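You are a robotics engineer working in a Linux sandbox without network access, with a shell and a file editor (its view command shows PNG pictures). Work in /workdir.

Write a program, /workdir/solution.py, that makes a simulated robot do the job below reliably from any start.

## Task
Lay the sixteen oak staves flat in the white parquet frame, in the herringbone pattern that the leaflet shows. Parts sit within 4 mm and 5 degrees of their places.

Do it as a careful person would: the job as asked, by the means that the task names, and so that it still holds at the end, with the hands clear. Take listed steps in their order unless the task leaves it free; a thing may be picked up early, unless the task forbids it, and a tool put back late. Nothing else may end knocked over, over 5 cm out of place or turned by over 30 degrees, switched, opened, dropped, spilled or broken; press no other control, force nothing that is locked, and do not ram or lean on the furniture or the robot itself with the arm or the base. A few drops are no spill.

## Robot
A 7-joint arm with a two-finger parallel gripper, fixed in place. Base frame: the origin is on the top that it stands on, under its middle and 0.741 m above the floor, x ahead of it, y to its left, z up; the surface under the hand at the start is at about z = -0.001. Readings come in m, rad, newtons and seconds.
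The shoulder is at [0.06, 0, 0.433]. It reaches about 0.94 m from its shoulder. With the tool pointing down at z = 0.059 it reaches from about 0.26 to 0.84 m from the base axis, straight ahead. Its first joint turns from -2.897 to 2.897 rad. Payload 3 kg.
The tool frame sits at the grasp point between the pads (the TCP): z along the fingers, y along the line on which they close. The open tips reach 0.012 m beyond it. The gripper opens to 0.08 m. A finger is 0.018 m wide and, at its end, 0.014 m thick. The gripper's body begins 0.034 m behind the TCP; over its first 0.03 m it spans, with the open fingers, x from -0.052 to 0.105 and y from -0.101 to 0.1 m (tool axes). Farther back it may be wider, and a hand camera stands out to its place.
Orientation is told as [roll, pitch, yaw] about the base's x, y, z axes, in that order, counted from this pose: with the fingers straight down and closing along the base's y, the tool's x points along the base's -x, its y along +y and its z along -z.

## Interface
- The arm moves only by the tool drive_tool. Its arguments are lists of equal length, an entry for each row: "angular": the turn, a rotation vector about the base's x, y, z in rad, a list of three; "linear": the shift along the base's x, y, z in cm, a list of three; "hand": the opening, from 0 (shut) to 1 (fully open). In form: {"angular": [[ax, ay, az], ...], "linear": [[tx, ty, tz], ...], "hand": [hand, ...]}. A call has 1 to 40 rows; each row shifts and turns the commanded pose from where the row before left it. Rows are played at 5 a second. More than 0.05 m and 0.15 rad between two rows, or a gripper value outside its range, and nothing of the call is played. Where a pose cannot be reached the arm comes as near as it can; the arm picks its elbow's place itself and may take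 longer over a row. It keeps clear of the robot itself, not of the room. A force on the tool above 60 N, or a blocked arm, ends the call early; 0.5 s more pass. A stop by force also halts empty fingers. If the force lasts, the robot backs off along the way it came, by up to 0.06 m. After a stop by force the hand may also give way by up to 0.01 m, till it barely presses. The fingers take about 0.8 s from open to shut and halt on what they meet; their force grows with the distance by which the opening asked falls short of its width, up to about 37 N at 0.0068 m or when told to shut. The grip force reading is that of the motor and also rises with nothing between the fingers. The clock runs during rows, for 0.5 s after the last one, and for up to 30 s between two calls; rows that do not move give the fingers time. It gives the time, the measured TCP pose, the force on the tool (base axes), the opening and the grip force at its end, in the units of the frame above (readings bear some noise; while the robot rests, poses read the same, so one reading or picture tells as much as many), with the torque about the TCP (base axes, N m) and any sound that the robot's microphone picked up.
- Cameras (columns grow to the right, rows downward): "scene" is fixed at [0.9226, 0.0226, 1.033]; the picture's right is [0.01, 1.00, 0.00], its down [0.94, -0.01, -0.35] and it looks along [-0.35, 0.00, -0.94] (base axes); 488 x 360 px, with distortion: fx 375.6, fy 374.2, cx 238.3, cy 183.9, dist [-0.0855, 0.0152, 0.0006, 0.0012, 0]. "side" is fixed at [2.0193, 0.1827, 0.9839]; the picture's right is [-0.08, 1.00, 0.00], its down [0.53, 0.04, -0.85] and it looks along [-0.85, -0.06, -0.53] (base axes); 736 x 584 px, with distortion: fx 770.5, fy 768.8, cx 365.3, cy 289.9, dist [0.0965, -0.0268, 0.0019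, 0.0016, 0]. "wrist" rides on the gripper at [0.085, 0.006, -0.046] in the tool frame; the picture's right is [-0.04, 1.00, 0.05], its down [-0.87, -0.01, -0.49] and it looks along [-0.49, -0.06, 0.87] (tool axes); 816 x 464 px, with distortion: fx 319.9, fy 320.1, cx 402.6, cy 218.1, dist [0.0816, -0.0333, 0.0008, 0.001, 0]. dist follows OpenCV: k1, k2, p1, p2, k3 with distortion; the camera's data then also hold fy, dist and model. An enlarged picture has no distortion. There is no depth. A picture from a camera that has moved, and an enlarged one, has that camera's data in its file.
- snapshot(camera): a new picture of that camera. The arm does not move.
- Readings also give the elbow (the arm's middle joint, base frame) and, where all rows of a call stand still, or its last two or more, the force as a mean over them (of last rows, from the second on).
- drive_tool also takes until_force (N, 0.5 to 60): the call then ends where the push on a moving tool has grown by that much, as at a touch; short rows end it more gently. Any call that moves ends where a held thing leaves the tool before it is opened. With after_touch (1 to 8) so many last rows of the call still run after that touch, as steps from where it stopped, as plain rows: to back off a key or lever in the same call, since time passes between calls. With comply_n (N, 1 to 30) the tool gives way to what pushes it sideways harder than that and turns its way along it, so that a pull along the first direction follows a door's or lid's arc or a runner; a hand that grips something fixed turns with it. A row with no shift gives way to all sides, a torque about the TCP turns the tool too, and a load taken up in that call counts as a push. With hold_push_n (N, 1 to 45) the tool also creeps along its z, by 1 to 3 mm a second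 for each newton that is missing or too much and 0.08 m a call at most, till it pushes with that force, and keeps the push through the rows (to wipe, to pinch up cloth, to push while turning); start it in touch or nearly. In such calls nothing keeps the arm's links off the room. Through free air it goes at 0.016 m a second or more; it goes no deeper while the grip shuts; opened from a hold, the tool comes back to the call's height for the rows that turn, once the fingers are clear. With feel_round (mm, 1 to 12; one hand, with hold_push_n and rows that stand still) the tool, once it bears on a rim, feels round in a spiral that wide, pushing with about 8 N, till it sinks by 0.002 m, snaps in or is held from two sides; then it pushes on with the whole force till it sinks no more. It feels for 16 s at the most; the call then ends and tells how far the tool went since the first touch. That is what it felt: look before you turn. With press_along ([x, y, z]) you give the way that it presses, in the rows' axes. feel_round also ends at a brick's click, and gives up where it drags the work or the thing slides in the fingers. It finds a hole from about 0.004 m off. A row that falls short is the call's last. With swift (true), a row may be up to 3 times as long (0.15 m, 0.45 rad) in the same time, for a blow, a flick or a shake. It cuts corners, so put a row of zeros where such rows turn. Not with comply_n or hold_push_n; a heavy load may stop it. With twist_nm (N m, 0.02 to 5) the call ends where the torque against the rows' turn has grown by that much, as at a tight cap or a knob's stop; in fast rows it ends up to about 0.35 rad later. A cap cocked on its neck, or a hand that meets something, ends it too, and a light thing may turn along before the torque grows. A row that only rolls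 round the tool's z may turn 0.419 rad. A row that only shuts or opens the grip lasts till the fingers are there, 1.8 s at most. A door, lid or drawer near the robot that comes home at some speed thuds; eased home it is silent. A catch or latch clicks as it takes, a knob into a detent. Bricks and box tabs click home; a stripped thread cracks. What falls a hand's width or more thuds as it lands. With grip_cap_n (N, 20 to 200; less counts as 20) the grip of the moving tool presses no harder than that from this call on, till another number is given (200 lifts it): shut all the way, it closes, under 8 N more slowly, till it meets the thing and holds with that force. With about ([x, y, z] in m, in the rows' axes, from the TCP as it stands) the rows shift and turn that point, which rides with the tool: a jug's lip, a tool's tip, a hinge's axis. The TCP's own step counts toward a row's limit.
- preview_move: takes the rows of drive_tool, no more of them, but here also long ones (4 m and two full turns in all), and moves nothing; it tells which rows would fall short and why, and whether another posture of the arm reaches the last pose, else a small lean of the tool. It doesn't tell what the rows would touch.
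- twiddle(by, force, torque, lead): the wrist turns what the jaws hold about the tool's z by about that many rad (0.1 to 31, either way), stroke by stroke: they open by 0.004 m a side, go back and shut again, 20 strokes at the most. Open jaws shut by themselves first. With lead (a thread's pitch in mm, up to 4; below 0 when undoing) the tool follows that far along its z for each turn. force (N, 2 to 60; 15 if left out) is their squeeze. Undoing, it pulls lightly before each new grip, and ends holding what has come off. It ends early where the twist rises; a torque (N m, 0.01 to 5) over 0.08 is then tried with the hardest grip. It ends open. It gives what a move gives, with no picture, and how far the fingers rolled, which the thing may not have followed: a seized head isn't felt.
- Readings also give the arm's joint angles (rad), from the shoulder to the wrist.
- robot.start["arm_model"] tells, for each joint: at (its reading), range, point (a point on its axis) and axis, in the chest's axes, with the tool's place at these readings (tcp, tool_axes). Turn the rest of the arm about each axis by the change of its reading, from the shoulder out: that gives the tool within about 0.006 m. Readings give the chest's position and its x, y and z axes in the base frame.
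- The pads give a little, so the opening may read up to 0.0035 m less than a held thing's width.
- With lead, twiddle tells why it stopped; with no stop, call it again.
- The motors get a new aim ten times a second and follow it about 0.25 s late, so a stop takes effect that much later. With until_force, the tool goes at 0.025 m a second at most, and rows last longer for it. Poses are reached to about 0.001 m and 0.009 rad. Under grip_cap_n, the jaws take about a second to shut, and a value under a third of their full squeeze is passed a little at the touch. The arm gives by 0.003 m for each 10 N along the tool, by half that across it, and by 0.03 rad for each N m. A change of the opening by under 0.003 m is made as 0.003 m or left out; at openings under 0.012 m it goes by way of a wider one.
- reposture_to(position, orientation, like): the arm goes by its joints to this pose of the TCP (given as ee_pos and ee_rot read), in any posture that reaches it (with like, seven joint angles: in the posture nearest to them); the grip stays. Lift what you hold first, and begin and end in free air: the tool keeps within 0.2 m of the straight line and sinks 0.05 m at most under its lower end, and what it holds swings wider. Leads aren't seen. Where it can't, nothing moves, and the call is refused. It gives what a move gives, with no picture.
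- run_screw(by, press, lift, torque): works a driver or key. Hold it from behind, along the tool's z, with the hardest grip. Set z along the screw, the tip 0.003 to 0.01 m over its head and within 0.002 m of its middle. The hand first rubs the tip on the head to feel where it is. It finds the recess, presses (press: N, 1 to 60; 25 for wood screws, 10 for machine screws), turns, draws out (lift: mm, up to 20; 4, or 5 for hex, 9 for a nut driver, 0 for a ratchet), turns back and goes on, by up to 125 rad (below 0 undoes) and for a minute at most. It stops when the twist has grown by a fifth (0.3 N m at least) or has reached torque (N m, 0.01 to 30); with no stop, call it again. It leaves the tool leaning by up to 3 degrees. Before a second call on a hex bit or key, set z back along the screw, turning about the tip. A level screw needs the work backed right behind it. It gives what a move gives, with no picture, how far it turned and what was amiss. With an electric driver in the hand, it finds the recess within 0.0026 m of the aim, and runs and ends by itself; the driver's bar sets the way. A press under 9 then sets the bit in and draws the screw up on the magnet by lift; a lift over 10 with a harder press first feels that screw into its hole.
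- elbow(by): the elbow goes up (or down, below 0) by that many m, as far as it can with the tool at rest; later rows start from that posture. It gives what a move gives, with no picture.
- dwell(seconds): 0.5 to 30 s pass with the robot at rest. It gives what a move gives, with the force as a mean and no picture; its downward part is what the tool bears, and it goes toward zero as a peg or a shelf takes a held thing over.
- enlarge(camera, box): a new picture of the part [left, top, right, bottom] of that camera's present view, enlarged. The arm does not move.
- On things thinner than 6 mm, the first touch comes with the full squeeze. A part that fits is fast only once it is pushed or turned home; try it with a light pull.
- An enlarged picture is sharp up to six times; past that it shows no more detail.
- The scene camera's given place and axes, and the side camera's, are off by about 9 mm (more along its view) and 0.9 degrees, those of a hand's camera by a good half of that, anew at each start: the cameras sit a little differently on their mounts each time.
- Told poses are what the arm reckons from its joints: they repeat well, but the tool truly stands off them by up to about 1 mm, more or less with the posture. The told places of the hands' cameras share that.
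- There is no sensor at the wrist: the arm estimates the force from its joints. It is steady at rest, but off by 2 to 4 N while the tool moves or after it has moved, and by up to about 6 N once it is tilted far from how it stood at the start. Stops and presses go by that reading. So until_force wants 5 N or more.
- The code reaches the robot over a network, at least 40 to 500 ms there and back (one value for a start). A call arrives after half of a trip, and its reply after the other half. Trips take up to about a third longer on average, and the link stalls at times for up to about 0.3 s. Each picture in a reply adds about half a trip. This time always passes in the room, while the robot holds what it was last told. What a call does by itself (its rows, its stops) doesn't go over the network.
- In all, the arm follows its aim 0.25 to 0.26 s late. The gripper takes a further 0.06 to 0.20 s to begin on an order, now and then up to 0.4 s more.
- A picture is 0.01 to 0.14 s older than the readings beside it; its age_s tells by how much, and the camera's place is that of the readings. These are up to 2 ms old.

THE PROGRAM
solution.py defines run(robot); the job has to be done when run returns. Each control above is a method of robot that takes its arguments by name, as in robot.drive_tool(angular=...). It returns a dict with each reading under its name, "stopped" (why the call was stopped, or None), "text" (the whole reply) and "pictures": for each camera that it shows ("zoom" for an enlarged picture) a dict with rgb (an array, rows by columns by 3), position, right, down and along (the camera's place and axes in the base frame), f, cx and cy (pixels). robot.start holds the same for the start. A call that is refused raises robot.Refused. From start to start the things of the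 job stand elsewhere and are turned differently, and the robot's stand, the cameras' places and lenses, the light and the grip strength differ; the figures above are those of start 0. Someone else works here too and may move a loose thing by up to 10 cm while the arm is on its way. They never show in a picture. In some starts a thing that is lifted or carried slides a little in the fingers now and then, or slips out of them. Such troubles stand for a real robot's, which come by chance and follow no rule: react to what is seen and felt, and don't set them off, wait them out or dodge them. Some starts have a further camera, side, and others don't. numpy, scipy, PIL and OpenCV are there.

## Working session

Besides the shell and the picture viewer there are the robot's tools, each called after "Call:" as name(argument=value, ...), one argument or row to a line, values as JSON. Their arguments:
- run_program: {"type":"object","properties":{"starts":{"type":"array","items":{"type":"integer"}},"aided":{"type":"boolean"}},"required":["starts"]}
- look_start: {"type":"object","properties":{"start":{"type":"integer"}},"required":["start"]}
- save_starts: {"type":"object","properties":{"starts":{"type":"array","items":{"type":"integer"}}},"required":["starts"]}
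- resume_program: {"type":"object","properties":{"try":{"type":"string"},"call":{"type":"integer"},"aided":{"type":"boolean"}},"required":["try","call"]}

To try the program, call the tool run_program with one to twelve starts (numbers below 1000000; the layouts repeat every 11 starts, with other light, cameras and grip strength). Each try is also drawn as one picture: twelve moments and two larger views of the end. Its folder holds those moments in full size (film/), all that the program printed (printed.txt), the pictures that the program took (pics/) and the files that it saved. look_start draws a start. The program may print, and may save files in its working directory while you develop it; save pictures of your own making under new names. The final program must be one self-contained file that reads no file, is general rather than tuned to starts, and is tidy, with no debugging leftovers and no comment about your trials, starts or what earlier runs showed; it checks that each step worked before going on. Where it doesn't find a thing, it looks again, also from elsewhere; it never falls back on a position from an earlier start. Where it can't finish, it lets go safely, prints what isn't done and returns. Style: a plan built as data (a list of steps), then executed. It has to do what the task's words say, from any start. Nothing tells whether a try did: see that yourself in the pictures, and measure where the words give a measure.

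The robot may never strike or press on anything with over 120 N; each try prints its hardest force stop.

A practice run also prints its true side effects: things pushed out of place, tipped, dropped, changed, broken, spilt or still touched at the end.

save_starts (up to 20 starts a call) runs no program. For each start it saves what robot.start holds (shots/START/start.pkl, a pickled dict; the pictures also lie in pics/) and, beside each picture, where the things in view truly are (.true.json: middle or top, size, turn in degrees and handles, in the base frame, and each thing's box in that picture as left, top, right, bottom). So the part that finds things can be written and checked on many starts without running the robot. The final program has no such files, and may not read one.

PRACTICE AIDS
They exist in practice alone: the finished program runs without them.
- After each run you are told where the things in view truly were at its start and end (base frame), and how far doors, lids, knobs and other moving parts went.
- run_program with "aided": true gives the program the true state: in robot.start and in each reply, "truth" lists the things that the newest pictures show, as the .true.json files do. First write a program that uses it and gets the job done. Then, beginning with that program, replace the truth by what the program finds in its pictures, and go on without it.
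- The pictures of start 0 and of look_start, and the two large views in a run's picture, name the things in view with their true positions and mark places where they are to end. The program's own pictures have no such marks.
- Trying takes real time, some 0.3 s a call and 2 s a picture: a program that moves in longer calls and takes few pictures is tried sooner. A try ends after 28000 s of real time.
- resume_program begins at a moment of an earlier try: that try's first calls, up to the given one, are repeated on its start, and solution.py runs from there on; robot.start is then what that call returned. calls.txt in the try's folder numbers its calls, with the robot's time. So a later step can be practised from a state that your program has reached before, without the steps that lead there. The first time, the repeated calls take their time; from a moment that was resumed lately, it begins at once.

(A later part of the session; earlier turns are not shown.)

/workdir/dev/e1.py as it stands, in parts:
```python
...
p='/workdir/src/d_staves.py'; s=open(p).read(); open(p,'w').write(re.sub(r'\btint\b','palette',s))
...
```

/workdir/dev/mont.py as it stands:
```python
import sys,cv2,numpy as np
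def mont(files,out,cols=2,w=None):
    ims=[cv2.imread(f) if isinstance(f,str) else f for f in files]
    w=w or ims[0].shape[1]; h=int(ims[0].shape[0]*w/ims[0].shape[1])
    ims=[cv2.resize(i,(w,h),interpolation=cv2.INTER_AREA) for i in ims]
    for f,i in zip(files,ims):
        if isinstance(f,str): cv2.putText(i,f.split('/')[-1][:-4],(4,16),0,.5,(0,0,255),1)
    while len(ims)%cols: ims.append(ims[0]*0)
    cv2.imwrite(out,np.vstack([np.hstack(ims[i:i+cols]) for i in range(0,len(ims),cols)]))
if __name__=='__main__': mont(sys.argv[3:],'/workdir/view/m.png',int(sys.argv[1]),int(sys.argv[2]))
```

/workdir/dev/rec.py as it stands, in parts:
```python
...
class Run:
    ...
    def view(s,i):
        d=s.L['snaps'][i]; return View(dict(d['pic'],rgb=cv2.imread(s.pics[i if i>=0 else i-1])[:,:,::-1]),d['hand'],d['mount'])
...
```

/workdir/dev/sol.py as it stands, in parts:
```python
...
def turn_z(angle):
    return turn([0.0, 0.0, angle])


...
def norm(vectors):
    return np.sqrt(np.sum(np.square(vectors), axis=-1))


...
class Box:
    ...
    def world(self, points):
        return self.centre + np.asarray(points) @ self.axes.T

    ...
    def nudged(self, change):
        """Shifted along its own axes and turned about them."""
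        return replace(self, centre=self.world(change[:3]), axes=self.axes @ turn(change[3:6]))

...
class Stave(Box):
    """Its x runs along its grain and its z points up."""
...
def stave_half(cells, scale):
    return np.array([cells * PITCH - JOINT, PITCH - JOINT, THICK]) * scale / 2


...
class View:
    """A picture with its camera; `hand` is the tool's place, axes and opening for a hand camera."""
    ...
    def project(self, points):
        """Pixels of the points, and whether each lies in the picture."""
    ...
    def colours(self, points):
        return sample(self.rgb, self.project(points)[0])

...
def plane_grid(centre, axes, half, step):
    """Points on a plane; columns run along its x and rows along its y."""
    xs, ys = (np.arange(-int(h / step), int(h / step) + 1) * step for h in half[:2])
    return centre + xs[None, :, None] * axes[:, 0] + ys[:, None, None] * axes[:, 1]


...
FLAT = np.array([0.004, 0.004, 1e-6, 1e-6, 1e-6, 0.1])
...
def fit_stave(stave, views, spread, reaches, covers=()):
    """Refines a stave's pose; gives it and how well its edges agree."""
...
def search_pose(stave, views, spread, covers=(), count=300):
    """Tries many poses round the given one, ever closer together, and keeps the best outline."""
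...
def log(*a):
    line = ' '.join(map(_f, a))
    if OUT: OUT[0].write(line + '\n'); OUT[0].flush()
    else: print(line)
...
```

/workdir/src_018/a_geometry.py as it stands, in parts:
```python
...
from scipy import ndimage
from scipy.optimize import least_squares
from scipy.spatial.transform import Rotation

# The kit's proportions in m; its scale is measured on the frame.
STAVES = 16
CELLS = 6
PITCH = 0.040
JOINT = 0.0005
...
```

View /workdir/dev/sheet3307.png

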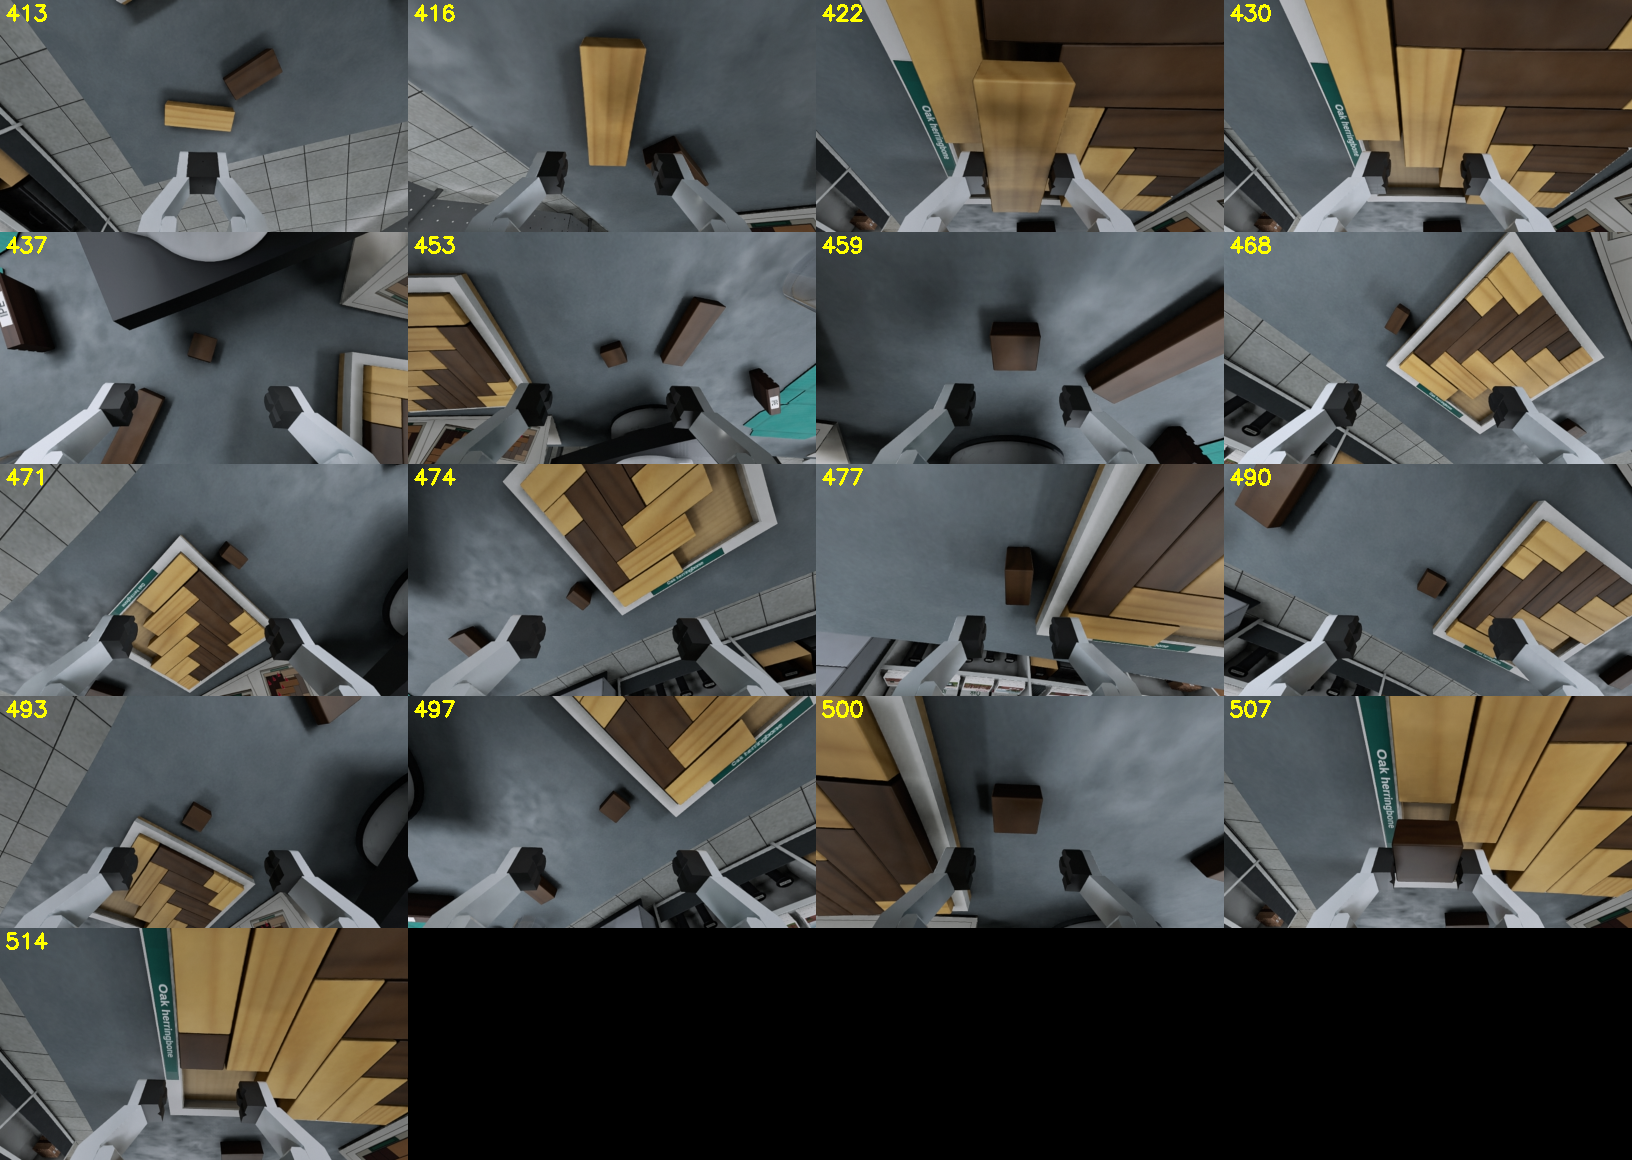

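```bash
cd /workdir/runs/027_start3307 && python3 - <<'EOF'
import cv2,numpy as np
ims=[]
for n,(x,y) in {'459':(398,238),'477':(404,228),'500':(402,232),'507':(406,318),'514':(406,246)}.items():
    im=cv2.imread(f'pics/{n}_wrist.png')[y-70:y+70,x-80:x+80].astype(np.float32)
    c=im[50:90,55:105].mean()
    g=cv2.GaussianBlur(im.mean(2),(0,0),0.9)
    a=np.clip(im*2,0,255); b=np.clip(128+(g-cv2.GaussianBlur(g,(0,0),6))*30,0,255)
    both=np.vstack([a,np.dstack([b]*3)]).astype(np.uint8)
    both=cv2.resize(both,None,fx=2.2,fy=2.2,interpolation=cv2.INTER_CUBIC); cv2.putText(both,n,(5,20),0,0.7,(0,255,255),2); ims.append(both)
cv2.imwrite('/workdir/dev/grain3307.png',np.hstack(ims))
EOF
```

```text
(no output)
```

View /workdir/dev/grain3307.png

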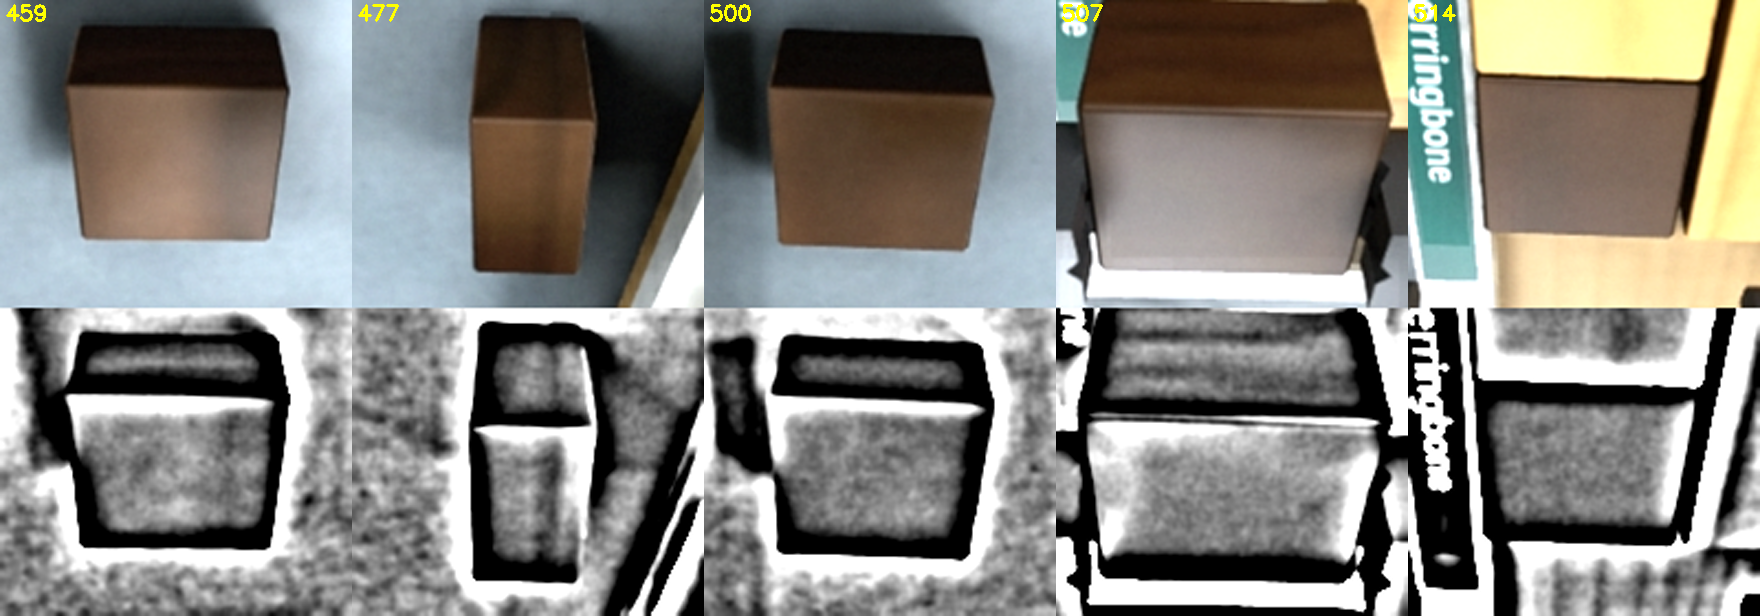

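```bash
cd /workdir/runs && grep -h "^grain" 023_*/printed.txt 025_*/printed.txt 2>/dev/null | head -5; ls 025_start110; grep -rh "grain" 025_start11[0-9]/*.txt | head -100
```

```text
grain square pale stave 5.51 0.00979
grain square dark stave 21.3 2.08
grain square dark stave -1.44 12.7
grain square dark stave 6.04 -0.0145
grain square dark stave 5.96 -0.06
grain square pale stave 1.73 52.7
grain square dark stave 1.24 11.6
grain square dark stave 1.26 19.7
grain square dark stave 0.64 11.6
grain square dark stave 0.556 20
grain square pale stave 4.31 0.129
grain square pale stave 35.2 -0.0527
grain square pale stave 40 1.38
grain square dark stave -0.443 2.62
grain square pale stave 4.1 0.00807
grain square pale stave 5.53 0.0175
grain square dark stave 34.4 0.461
grain square pale stave 7.28 0.0979
grain square dark stave 6.1 -0.117
grain square dark stave 8.95 0.412
grain square pale stave -0.0177 24.4
grain square pale stave 0.0208 20.1
grain square dark stave 0.356 24.9
grain square dark stave 10.1 0.188
grain square pale stave -0.039 35.6
grain square pale stave 0.308 43.3
grain square dark stave 11 1.42
grain square pale stave 7.39 0.0428
grain square pale stave 5.54 0.0785
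grain square dark stave 12.5 -0.3
grain square dark stave 1.5 11.9
grain square pale stave 4.08 0.0242
grain square dark stave 0.056 3.55
grain square pale stave 0.371 38.9
grain square pale stave 0.0935 18.6
grain square dark stave 15.9 2.32
grain square dark stave 0.045 14.4
grain square pale stave 0.606 36.5
grain square pale stave 0.000272 31.5
grain square pale stave 0.145 35.5
grain square pale stave 17.9 -0.00247
grain square dark stave 0.352 12.6
grain square dark stave 16.3 0.367
grain square dark stave 0.193 7.58
grain square pale stave 0.0119 7.28
grain square pale stave 7.53 0.0389
grain square pale stave 7.28 -0.0294
grain square pale stave 0.0633 4.89
grain square pale stave 0.145 7.37
grain square dark stave -0.17 14.7
grain square dark stave 5.43 0.208
grain square pale stave 11.8 0.132
grain square dark stave -0.15 40.7
grain square pale stave 35.8 0.0794
grain square pale stave 33 0.0427
grain square pale stave 34.1 0.0275
grain square dark stave 11.9 0.152
grain square dark stave 11.5 0.379
grain square pale stave 0.0595 15
grain square pale stave 14.9 -0.0218
grain square pale stave 39.2 -0.0123
grain square dark stave 0.144 2.66
grain square dark stave 6.78 0.609
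grain square pale stave 4.25 -0.0432
grain square pale stave 4.12 -0.0101
grain square dark stave 0.813 17.3
grain square pale stave 29.7 0.106
grain square pale stave 33.9 0.052
grain square dark stave 54.7 -1.97
grain square pale stave 6.08 0.124
grain square pale stave 7.62 0.112
grain square dark stave 0.59 13.7
grain square dark stave 1.57 2.56ls: cannot access '025_start110': No such file or directory
```

```bash
cd /workdir/runs/027_start3307 && python3 - <<'EOF'
import glob
calls=[l.split()[0] for l in open('calls.txt') if 'snapshot' in l or 'enlarge' in l]
pics=[f[5:-4] for f in sorted(glob.glob('pics/*.png')) if not f.startswith('pics/000')]
print(len(calls),len(pics)); print(list(zip(calls,pics))[-32:])
EOF
cp /workdir/solution.py /workdir/dev/final_026.py
cat > /workdir/solution.py <<'EOF'
def run(robot):
    robot.snapshot(camera="wrist")
    robot.enlarge(camera="wrist", box=[335, 180, 470, 290])
EOF
```

```text
84 84
[('328', '376_wrist'), ('334', '382_wrist'), ('341', '389_wrist'), ('348', '397_wrist'), ('363', '413_wrist'), ('366', '416_wrist'), ('372', '422_wrist'), ('379', '430_wrist'), ('386', '437_wrist'), ('401', '453_wrist'), ('406', '459_wrist'), ('415', '468_wrist'), ('418', '471_wrist'), ('420', '474_wrist'), ('423', '477_wrist'), ('436', '490_wrist'), ('439', '493_wrist'), ('442', '497_wrist'), ('445', '500_wrist'), ('452', '507_wrist'), ('459', '514_wrist'), ('467', '523_wrist'), ('473', '529_wrist'), ('480', '536_wrist'), ('488', '544_wrist'), ('498', '555_wrist'), ('501', '558_wrist'), ('507', '564_wrist'), ('514', '571_wrist'), ('521', '579_wrist'), ('524', '582_wrist'), ('526', '584_wrist')]
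```

Call:
resume_program(
  try="027_start3307",
  call=445,
)

```text
start 3307: the program ran to its end; ended at 1043 s after 2 calls; force stops 0; side effects: none; picture: runs/028_start3307/film.png
truly, at the start (base frame, m): parquet frame middle [0.459, 0.179, 0.005], turned 58.0 degrees; short pale stave middle [0.28, -0.013, 0.004], turned 130.0 degrees; square pale stave middle [0.211, 0.111, 0.004], turned 149.0 degrees; long dark stave middle [0.309, 0.075, 0.004], turned 144.0 degrees; long dark stave middle [0.261, -0.192, 0.004], turned 133.0 degrees; long dark stave middle [0.693, 0.238, 0.004], turned -57.0 degrees; short dark stave middle [0.615, 0.408, 0.004], turned 157.0 degrees; square dark stave middle [0.506, 0.529, 0.004], turned 144.0 degrees; square pale stave middle [0.536, 0.473, 0.004], turned 134.0 degrees; short pale stave middle [0.283, -0.105, 0.004], turned 124.0 degrees; long pale stave middle [0.426, -0.04, 0.004], turned 129.0 degrees; long pale stave middle [0.381, -0.094, 0.004], turned 131.0 degrees; long pale stave middle [0.739, 0.341, 0.004], turned 123.0 degrees; long pale stave middle [0.789, 0.397, 0.004], turned -64.0 degrees; square dark stave middle [0.19, -0.058, 0.004], turned 140.0 degrees; short dark stave middle [0.68, 0.457, 0.004], turned 167.0 degrees
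truly, at the end (base frame, m): parquet frame middle [0.459, 0.179, 0.005], turned 58.0 degrees; short pale stave middle [0.45, 0.272, 0.015], turned 58.0 degrees; square pale stave middle [0.429, 0.309, 0.015], turned -122.0 degrees; long dark stave middle [0.423, 0.089, 0.015], turned 148.0 degrees; long dark stave middle [0.261, -0.192, 0.004], turned 133.0 degrees; long dark stave middle [0.412, 0.141, 0.015], turned -32.0 degrees; short dark stave middle [0.615, 0.408, 0.004], turned 157.0 degrees; square dark stave middle [0.408, 0.275, 0.015], turned 148.0 degrees; square pale stave middle [0.36, 0.129, 0.015], turned 58.0 degrees; short pale stave middle [0.339, 0.165, 0.015], turned 58.0 degrees; long pale stave middle [0.483, 0.184, 0.015], turned 58.0 degrees; long pale stave middle [0.472, 0.237, 0.015], turned 58.0 degrees; long pale stave middle [0.508, 0.081, 0.015], turned 58.0 degrees; long pale stave middle [0.495, 0.133, 0.015], turned -122.0 degrees; square dark stave middle [0.399, -0.003, 0.004], turned 150.0 degrees; short dark stave middle [0.404, 0.234, 0.015], turned 148.0 degrees
```

```bash
cd /workdir && cp dev/final_026.py solution.py && ls runs/028_start3307/pics | tail -6 && python3 - <<'EOF'
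import cv2,glob,numpy as np
f=sorted(glob.glob('/workdir/runs/028_start3307/pics/*zoom*.png'))[-1]
im=cv2.imread(f).astype(np.float32); print(im.shape)
g=cv2.GaussianBlur(im.mean(2),(0,0),2.5)
b=np.clip(128+(g-cv2.GaussianBlur(g,(0,0),15))*50,0,255)
cv2.imwrite('/workdir/dev/zoom3307.png',np.hstack([np.clip(im*2,0,255),np.dstack([b]*3)]).astype(np.uint8))
EOF
```

```text
501_wrist.json
501_wrist.png
502_wrist.json
502_wrist.png
503_zoom.json
503_zoom.png
(459, 816, 3)
```

View /workdir/dev/zoom3307.png

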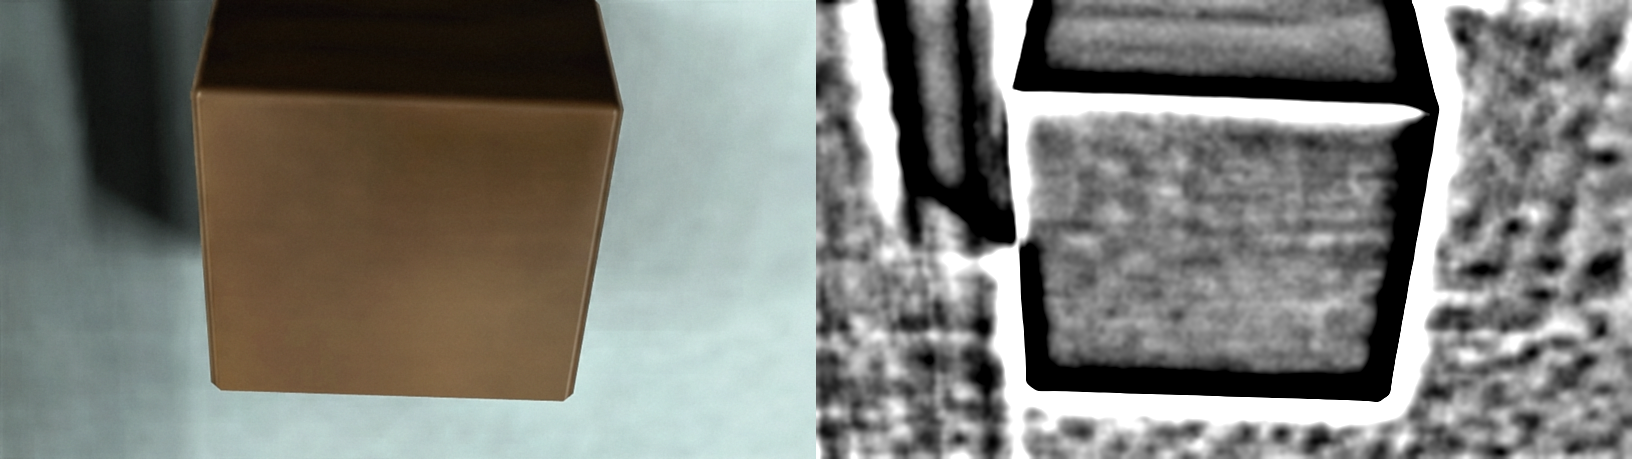

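```bash
cd /workdir/dev && cat load.py | head -40; sed -n 1,110p ../src/b_vision.py; cat ../runs/028_start3307/pics/503_zoom.json; cat suffix.py
```

```text
import glob,pickle,sys,time
src=''.join(open(f).read() for f in sorted(glob.glob('/workdir/src/*.py')))
src+=open('/workdir/dev/suffix.py').read()
if open('/workdir/dev/sol.py').read()!=src: open('/workdir/dev/sol.py','w').write(src)
from sol import *
from mont import mont
np.set_printoptions(precision=4,suppress=True,linewidth=200)
def survey(s):
    L=pickle.load(open(glob.glob(f'/workdir/runs/00[67]_start{s}/log.pkl')[0],'rb'))
    V=[View(l['pic'],(np.array(l['pos']),Rotation.from_euler('xyz',l['rot']).as_matrix()@DOWNWARD,l['gap'])) for l in L[:-1]]
    return V,L[-1]
def draw(view,boxes,im=None,col=(0,255,0),k=1):
    if im is None: im=cv2.resize(np.clip(view.rgb[:,:,::-1]*1.2,0,255).astype(np.uint8),None,fx=k,fy=k,interpolation=cv2.INTER_CUBIC)
    for b in boxes:
        P,F=box_outline(b.half,.01,0); e=b.local(view.eye)/b.half
        P=P[((F@e)>1).any(1)]
        u,ok=view.project(b.world(P*b.half))
        for (p,q),o in zip(((u+.5)*k-.5)*16,ok.all(1)):
            if o: cv2.line(im,tuple(p.astype(int)),tuple(q.astype(int)),col,1,cv2.LINE_AA,4)
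    return im
STARTS=(11,1,2,3,4,5,6,7,8,9,10)
# ---------------------------------------------------------------- pictures

COLOUR_MIX = np.array([[0.33, 0.34, 0.33], [1.5, -1.5, 0.0], [0.5, 0.5, -1.0]], np.float32)
CLEAR_EDGE = 0.025


class View:
    """A picture with its camera; `hand` is the tool's place, axes and opening for a hand camera."""

    def __init__(self, picture, hand=None, mount=None):
        self.rgb = np.asarray(picture["rgb"], np.float32)
        self.size = np.array(self.rgb.shape[1::-1])
        self.focal = np.array([picture["f"], picture.get("fy", picture["f"])])
        self.middle = np.array([picture["cx"], picture["cy"]])
        self.dist = np.asarray(picture.get("dist", np.zeros(5)), float)
        told = np.column_stack([picture["right"], picture["down"], picture["along"]])
        self.told = np.asarray(picture["position"], float), Rotation.from_matrix(told).as_matrix()
        self.hand = hand
        radius = np.linspace(0, 2.2, 221)
        bent = radius * (1 + self.dist[0] * radius ** 2 + self.dist[1] * radius ** 4 + self.dist[4] * radius ** 6)
        self.widest = radius[np.argmax(np.append(np.diff(bent) < 0.002, True))]
        self.tensors = {}
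        self.remount(mount)

    def remount(self, mount):
        """Corrects the told camera pose by a shift and a turn in the camera's axes."""
        margin = 0.012 if mount is None else 0.002
        mount = np.zeros(6) if mount is None else mount
        self.eye = self.told[0] + self.told[1] @ mount[:3]
        self.axes = self.told[1] @ turn(mount[3:])
        self.fingers = []
        if self.hand:
            self.fingers = [box.grown(margin).carried(*self.hand[:2]) for box in finger_boxes(self.hand[2])]

    def project(self, points):
        """Pixels of the points, and whether each lies in the picture."""
        seen = (points - self.eye) @ self.axes
        depth = np.maximum(seen[..., 2], 1e-3)
        x, y = seen[..., 0] / depth, seen[..., 1] / depth
        square = x * x + y * y
        ahead = (seen[..., 2] > 0.01) & (square < self.widest ** 2)
        square = np.minimum(square, self.widest ** 2)
        k1, k2, p1, p2, k3 = self.dist
        gain = 1 + square * (k1 + square * (k2 + square * k3))
        pixels = np.stack([x * gain + 2 * p1 * x * y + p2 * (square + 2 * x * x),
                           y * gain + p1 * (square + 2 * y * y) + 2 * p2 * x * y], axis=-1)
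        pixels = pixels * self.focal + self.middle
        return pixels, ahead & (pixels > 2).all(axis=-1) & (pixels < self.size - 3).all(axis=-1)

    def shows(self, points, covers=()):
        shown = self.project(points)[1]
        for box in (*self.fingers, *covers):
            shown[shown] = ~box.hides(self.eye, points[shown])
        return shown

    def steepness(self, points):
        return (self.eye - points)[..., 2] / norm(self.eye - points)

    def colours(self, points):
        return sample(self.rgb, self.project(points)[0])

    def edge_merit(self, pieces, blur):
        """From 0 to 1: how clearly the colour changes across each piece of line."""
        if blur not in self.tensors:
            mixed = cv2.GaussianBlur(self.rgb @ COLOUR_MIX.T, (0, 0), blur)
            gy, gx = (g * blur / (mixed[..., :1] + 15) for g in np.gradient(mixed, axis=(0, 1)))
            self.tensors[blur] = np.dstack([(gx * gx).sum(2), (gx * gy).sum(2), (gy * gy).sum(2)])
        ends, shown = self.project(pieces)
        xx, xy, yy = np.moveaxis(sample(self.tensors[blur], ends.mean(axis=-2)), -1, 0)
        nx, ny = np.moveaxis(normals_of(ends[..., 0, :], ends[..., 1, :]), -1, 0)
        across = xx * nx * nx + 2 * xy * nx * ny + yy * ny * ny
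        strength = np.sqrt(np.maximum(across - 4 * (xx + yy - across), 0))
        return np.tanh(strength / (2 * CLEAR_EDGE)) * shown.all(axis=-1)


def sample(image, pixels):
    flat = np.asarray(pixels, np.float32).reshape(-1, 2)
    padded = np.zeros((len(flat) // 1024 + 1, 1024, 2), np.float32)
    padded.reshape(-1, 2)[:len(flat)] = np.clip(flat, -1e4, 1e4)
    values = cv2.remap(image, padded, None, cv2.INTER_LINEAR, borderMode=cv2.BORDER_REPLICATE)
    return values.reshape(-1, *image.shape[2:])[:len(flat)].reshape(*pixels.shape[:-1], *image.shape[2:])


def plane_grid(centre, axes, half, step):
    """Points on a plane; columns run along its x and rows along its y."""
    xs, ys = (np.arange(-int(h / step), int(h / step) + 1) * step for h in half[:2])
    return centre + xs[None, :, None] * axes[:, 0] + ys[:, None, None] * axes[:, 1]


def warmth(rgb):
    return np.log((rgb[..., 0] + 6) / (rgb[..., 2] + 6))


def normals_of(first, second):
    along = second - first
    along = along / np.maximum(norm(along), 1e-9)[..., None]
    return np.stack([along[..., 1], -along[..., 0]], axis=-1)


def trace_edges(view, pieces, reach, bright_side=None):
    """Finds the edge near each piece of line (n x 2 x 3): its pixel, its normal and its strength."""
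    ends = view.project(pieces)[0]
    middles = view.project(pieces.mean(axis=1))[0]
    normals = normals_of(ends[:, 0], ends[:, 1])
    shares = np.linspace(0, 1, 9)[None, :, None]
    line = view.project(pieces[:, :1] * (1 - shares) + pieces[:, 1:] * shares)[0]
    limits = np.maximum(reach * view.focal[0] / ((pieces.mean(axis=1) - view.eye) @ view.axes[:, 2]), 1.6)
    offsets = np.arange(-2 * np.ceil(limits.max()) - 5, 2 * np.ceil(limits.max()) + 6) / 2
    profiles = sample(view.rgb, line[:, None] + offsets[None, :, None, None] * normals[:, None, None]).mean(axis=2)
    slopes = 2 * ndimage.gaussian_filter1d(profiles, 1.5, axis=1, order=1)
{"position": [0.4698, -0.0409, 0.1021], "right": [-0.4636, -0.886, 0.0013], "down": [-0.6885, 0.3612, 0.6289], "along": [-0.5577, 0.2908, -0.7775], "f": 1300.1, "cx": 416.5, "cy": 236.9, "age_s": 0.052}

import pickle, time, traceback, copy
JOBS, SNAPS, OUT = [], [], []
def _f(a):
    if isinstance(a, (np.ndarray, list)):
        a = np.array(a, float); return '[' + ' '.join(f'{x:.3f}' if abs(a).max() < .9 else f'{x:.1f}' for x in a.ravel()) + ']'
    return f'{a:.3g}' if isinstance(a, (float, np.floating)) else str(a)
def log(*a):
    line = ' '.join(map(_f, a))
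    if OUT: OUT[0].write(line + '\n'); OUT[0].flush()
    else: print(line)
def dump(eyes, picture):
    SNAPS.append(dict(pic={k: v for k, v in picture.items() if k != 'rgb'}, hand=(*eyes.arm.pose, eyes.arm.gap), mount=eyes.mount, q=eyes.arm.joints,
                      state=_plain((eyes.bench, JOBS[0].held))))
    log('  pic', len(SNAPS) - 1)
def _plain(x):
    if isinstance(x, (list, tuple)): return [_plain(i) for i in x]
    if isinstance(x, dict): return ('dict', [(_plain(k), _plain(v)) for k, v in x.items()])
    if hasattr(x, '__dataclass_fields__'): return (type(x).__name__, [(k, _plain(getattr(x, k))) for k in x.__dataclass_fields__])
    return x
FUMBLE = 0
def fumble(job):
    c = np.random.default_rng()
    if c.random() < FUMBLE:
        a = job.arm; k = c.choice([.15, .5, 1, 1])
        p = Pose(a.pose.position + k * np.append(job.bench.frame.axes[:2, :2] @ c.uniform([-.06, -.08], [.06, .03]), c.uniform(0, .02)), tool_axes(a.pose.angles[0] + k * c.uniform(-.8, .8)))
        if a.fits(p, .06, job.bench.obstacles(), .01):
            job.travel(p); o = a.opening; a.open_to(.06); a.rise(.012); a.open_to(o); log('FUMBLE', job.held.kind, p.position)
_run = run
def run(robot):
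    OUT.append(open('out.txt', 'w'))
    try: _run(robot)
    except Exception: log(traceback.format_exc()); print('CRASH')
    end = robot.snapshot(camera='wrist').get('truth')
    log('END', JOBS[0].arm.reading['time'], round(time.process_time()))
    pickle.dump(dict(snaps=SNAPS, end=end, start={k: v for k, v in robot.start.items() if k != 'pictures'}, state=_plain((JOBS[0].bench, JOBS[0].held))), open('log.pkl', 'wb'))
```

```bash
cd /workdir/dev && cat > grain_test.py <<'EOF'
from load import *
import json
def V(p): return View(dict(json.load(open(p+'.json')),rgb=cv2.imread(p+'.png')[:,:,::-1]))
d='/workdir/runs/028_start3307/pics/'
plain,zoom,old=V(d+'502_wrist'),V(d+'503_zoom'),V('/workdir/runs/027_start3307/pics/500_wrist')
s=Stave(np.array([.399,-.003,.004]),turn_z(np.radians(150)),stave_half(1,1.0),1)
s=search_pose(s,[plain],FLAT); s,a=fit_stave(s,[plain],FLAT,(0.0015,0.001)); print(s.centre,np.degrees(s.yaw),a)
def m(stave,view,step,sig,parts=3):
    grid = plane_grid(stave.world([0, 0, stave.half[2]]), stave.axes, stave.half - 0.003, step)
    light = np.log(view.colours(grid).mean(axis=2) + 6)
    def stripes(image):
        thirds = np.array([part.mean(axis=1) for part in np.array_split(image, 3, axis=1)])
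        first, second, third = thirds - ndimage.gaussian_filter1d(thirds, sig, axis=1, mode="nearest")
        return (first * second + second * third + first * third)[3:-3].mean()
    return stripes(light)*1e4,stripes(light.T)*1e4
for n,v in (('old',old),('plain',plain),('zoom',zoom)):
    for step,sig in ((.0005,6),(.0005,3),(.00025,6),(.00015,6),(.0001,6),(.0001,3)):
        print(n,step,sig,np.round(m(s,v,step,sig),3))
EOF
python3 grain_test.py; grep -rh "^grain" ../runs/02[0-5]_*/out.txt | awk '{d=$5-$6; if(d<0)d=-d; print d, $0}' | sort -g | head -20; grep -rh "^grain" ../runs/02[0-5]_*/out.txt | wc -l
```

```text
[ 0.4047 -0.0024  0.004 ] 149.64985857444586 0.55
old 0.0005 6 [-33.995 168.179]
old 0.0005 3 [-12.033  73.503]
old 0.00025 6 [-16.326  75.742]
old 0.00015 6 [-6.658 29.222]
old 0.0001 6 [-2.244 10.917]
old 0.0001 3 [-0.096  1.296]
plain 0.0005 6 [-39.084 151.91 ]
plain 0.0005 3 [-14.009  66.337]
plain 0.00025 6 [-22.072  69.193]
plain 0.00015 6 [-9.245 26.861]
plain 0.0001 6 [-3.262 10.071]
plain 0.0001 3 [-0.185  1.201]
zoom 0.0005 6 [-17.581 218.445]
zoom 0.0005 3 [  1.725 124.825]
zoom 0.00025 6 [ -0.634 115.252]
zoom 0.00015 6 [-0.175 62.536]
zoom 0.0001 6 [ 0.758 36.912]
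zoom 0.0001 3 [ 1.462 13.286]
0.99 grain square dark stave 1.57 2.56
1.301 grain square dark stave 0.139 1.44
2.17519 grain square dark stave 2.17 -0.00519
2.516 grain square dark stave 0.144 2.66
2.592 grain square dark stave 3.51 0.918
2.77 grain square pale stave 8.38 5.61
3.063 grain square dark stave -0.443 2.62
3.13031 grain square pale stave 3.13 -0.000314
3.15339 grain square pale stave 3.15 -0.00339
3.1635 grain square pale stave 3.11 -0.0535
3.1969 grain square pale stave 3.15 -0.0469
3.2456 grain square pale stave 3.21 -0.0356
3.25 grain square pale stave 9.97 6.72
3.3156 grain square pale stave 3.32 0.0044
3.4719 grain square pale stave -0.0119 3.46
3.494 grain square dark stave 0.056 3.55
3.677 grain square dark stave 0.163 3.84
3.7034 grain square pale stave 3.77 0.0666
3.705 grain square dark stave 4.47 0.765
3.743 grain square pale stave 4.06 0.317
224
```

```bash
cd /workdir/dev && python3 - <<'EOF'
s=open('grain_test.py').read()
i=s.index('s=search_pose'); j=s.index('def m(')
s=s[:i]+'''from scipy.optimize import least_squares
C=np.array([(192,90),(623,107),(574,402),(211,390)])
top=np.array([[1,1,1],[1,-1,1],[-1,-1,1],[-1,1,1]])*s.half
u=zoom.project(s.world(top))[0]; order=[np.argmin(norm(u-u.mean(0)-(c-C.mean(0)))) for c in C]
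r=least_squares(lambda v:(zoom.project(s.nudged([*v[:3],0,0,v[3]]).world(top[order]))[0]-C).ravel(),np.zeros(4),x_scale=.001)
s=s.nudged([*r.x[:3],0,0,r.x[3]]); print(r.x,r.fun)
'''+s[j:]
open('grain_test.py','w').write(s)
EOF
python3 grain_test.py
```

```text
[ 0.0044 -0.0006 -0.0136 -0.0059] [ 0.2539 -1.6777 -0.0722 -1.7068 -3.3417  1.7939  3.093   2.2932]
old 0.0005 6 [0.527 0.673]
old 0.0005 3 [0.072 0.075]
old 0.00025 6 [0.087 0.103]
old 0.00015 6 [0.012 0.016]
old 0.0001 6 [-0.     0.007]
old 0.0001 3 [-0.002  0.003]
plain 0.0005 6 [0.298 1.126]
plain 0.0005 3 [0.043 0.205]
plain 0.00025 6 [0.045 0.238]
plain 0.00015 6 [0.017 0.043]
plain 0.0001 6 [0.013 0.01 ]
plain 0.0001 3 [0.004 0.001]
zoom 0.0005 6 [0.482 1.316]
zoom 0.0005 3 [0.072 0.162]
zoom 0.00025 6 [0.067 0.161]
zoom 0.00015 6 [0.016 0.047]
zoom 0.0001 6 [0.   0.02]
zoom 0.0001 3 [-0.005  0.003]
```

```bash
cd /workdir && for d in runs/026_* runs/027_*; do cmp solution.py $d/solution.py && echo "same as $d"; cat $d/printed.txt; done; python3 -m py_compile solution.py && grep -nE "#D|open\(|truth|pickle" solution.py; python3 - <<'EOF'
import cv2,glob,numpy as np
ims=[]
for d in sorted(glob.glob('/workdir/runs/02[67]_*')):
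    f=sorted(glob.glob(d+'/pics/*_wrist.png'),key=lambda p:int(p.split('/')[-1].split('_')[0]))[-1]
    im=cv2.imread(f); h,w=im.shape[:2]; im=cv2.resize(im[:,w//2-260:w//2+260],(440,392))
    cv2.putText(im,d.split('start')[1],(5,385),0,0.8,(0,255,255),2); ims.append(im)
cv2.imwrite('/workdir/dev/ends12.png',np.vstack([np.hstack(ims[i:i+4]) for i in range(0,12,4)]))
EOF
```

```text
same as runs/026_start2200
16 of 16 staves are laid and checked.
same as runs/026_start2201
While trying to lay the square dark stave at column 4, row 1: the square dark stave is not where it was.
16 of 16 staves are laid and checked.
same as runs/026_start2202
While trying to lay the square pale stave at column 6, row 6: the square pale stave is not where it was.
While trying to lay the long pale stave at column 3, row 3: the long pale stave slipped out of the fingers.
16 of 16 staves are laid and checked.
same as runs/026_start2203
16 of 16 staves are laid and checked.
same as runs/026_start2204
While trying to lay the short pale stave at column 1, row 6: the short pale stave is not where it was.
While trying to lay the long dark stave at column 1, row 2: the long dark stave slipped out of the fingers.
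16 of 16 staves are laid and checked.
same as runs/026_start2205
16 of 16 staves are laid and checked.
same as runs/026_start2206
While trying to lay the square pale stave at column 6, row 6: the fingers did not close on the square pale stave.
16 of 16 staves are laid and checked.
same as runs/026_start2207
16 of 16 staves are laid and checked.
same as runs/026_start2208
16 of 16 staves are laid and checked.
same as runs/027_start2220
While trying to lay the short dark stave at column 5, row 1: the short dark stave slipped out of the fingers.
16 of 16 staves are laid and checked.
same as runs/027_start2221
While trying to lay the short dark stave at column 4, row 5: the arm was stopped in row 8: the held thing left the tool.
16 of 16 staves are laid and checked.
same as runs/027_start3307
While trying to lay the square dark stave at column 4, row 1: the arm was stopped in row 8: the held thing left the tool.
16 of 16 staves are laid and checked.
```

View /workdir/dev/ends12.png

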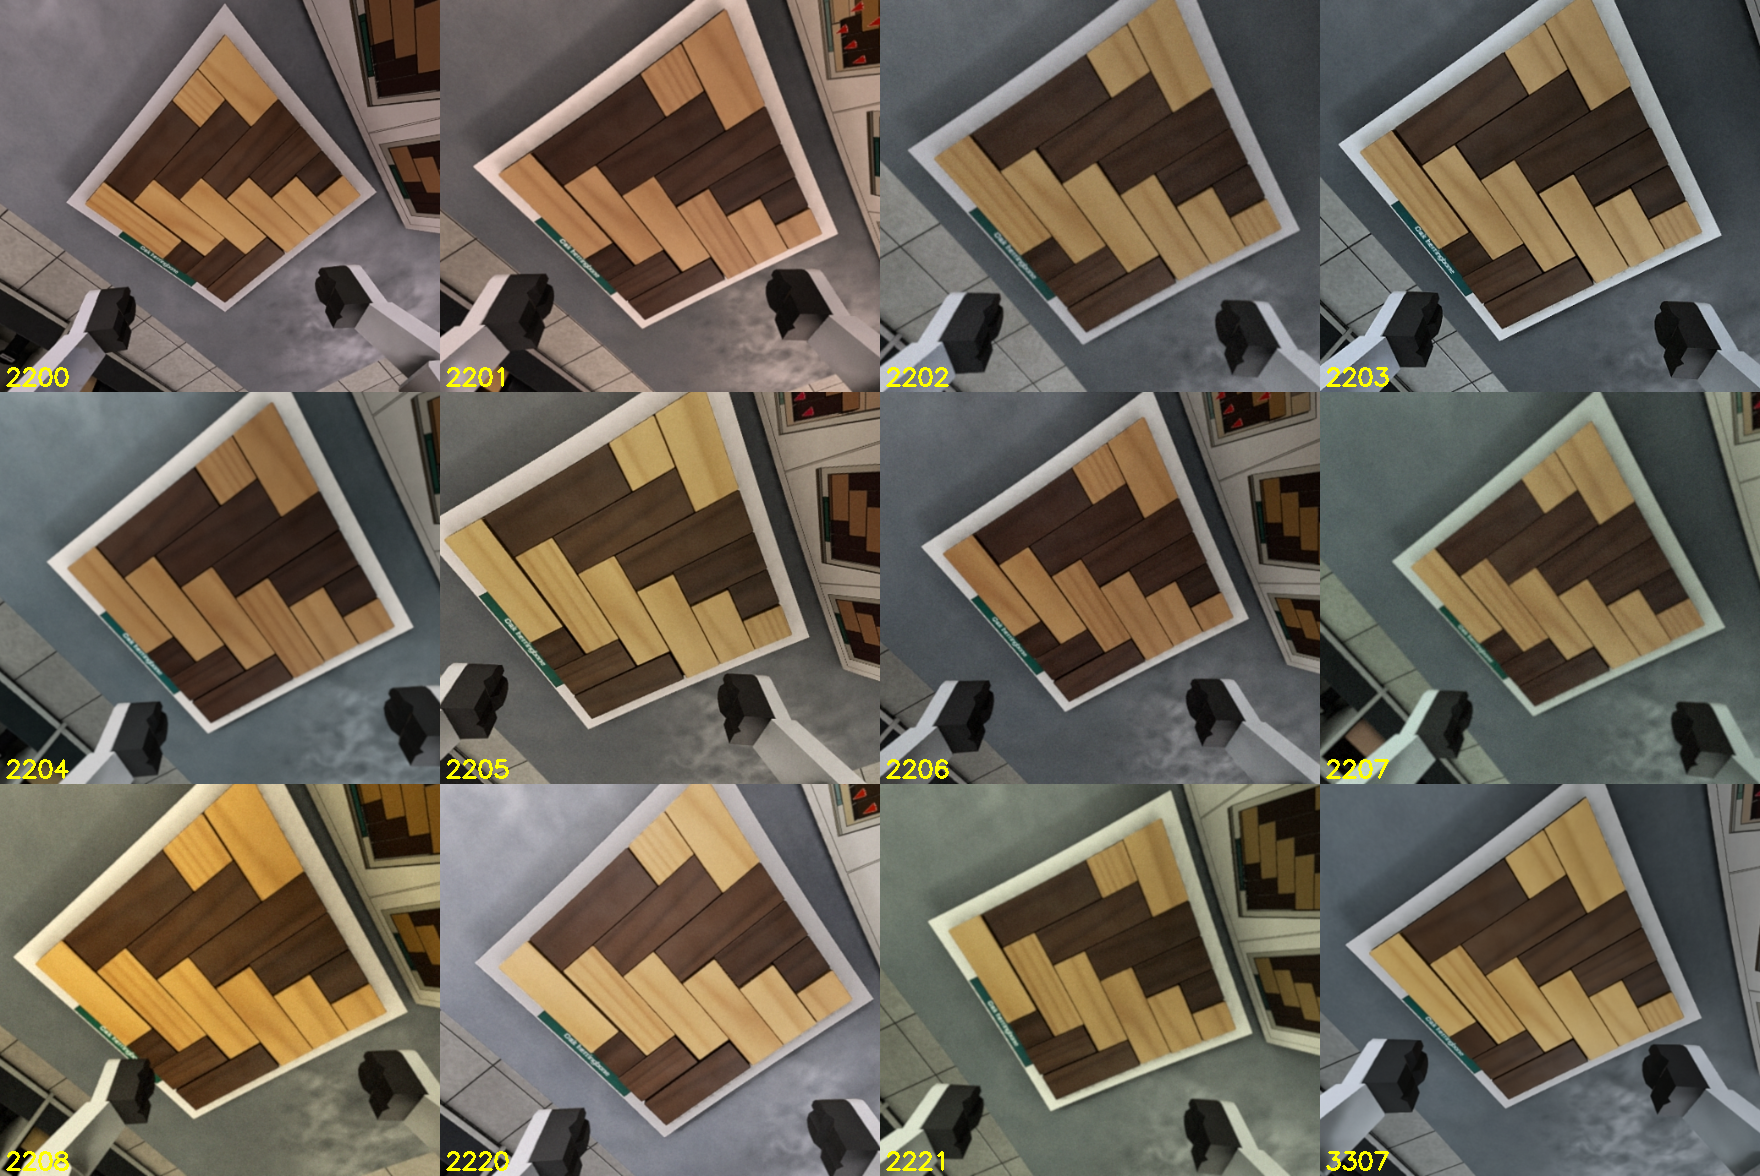

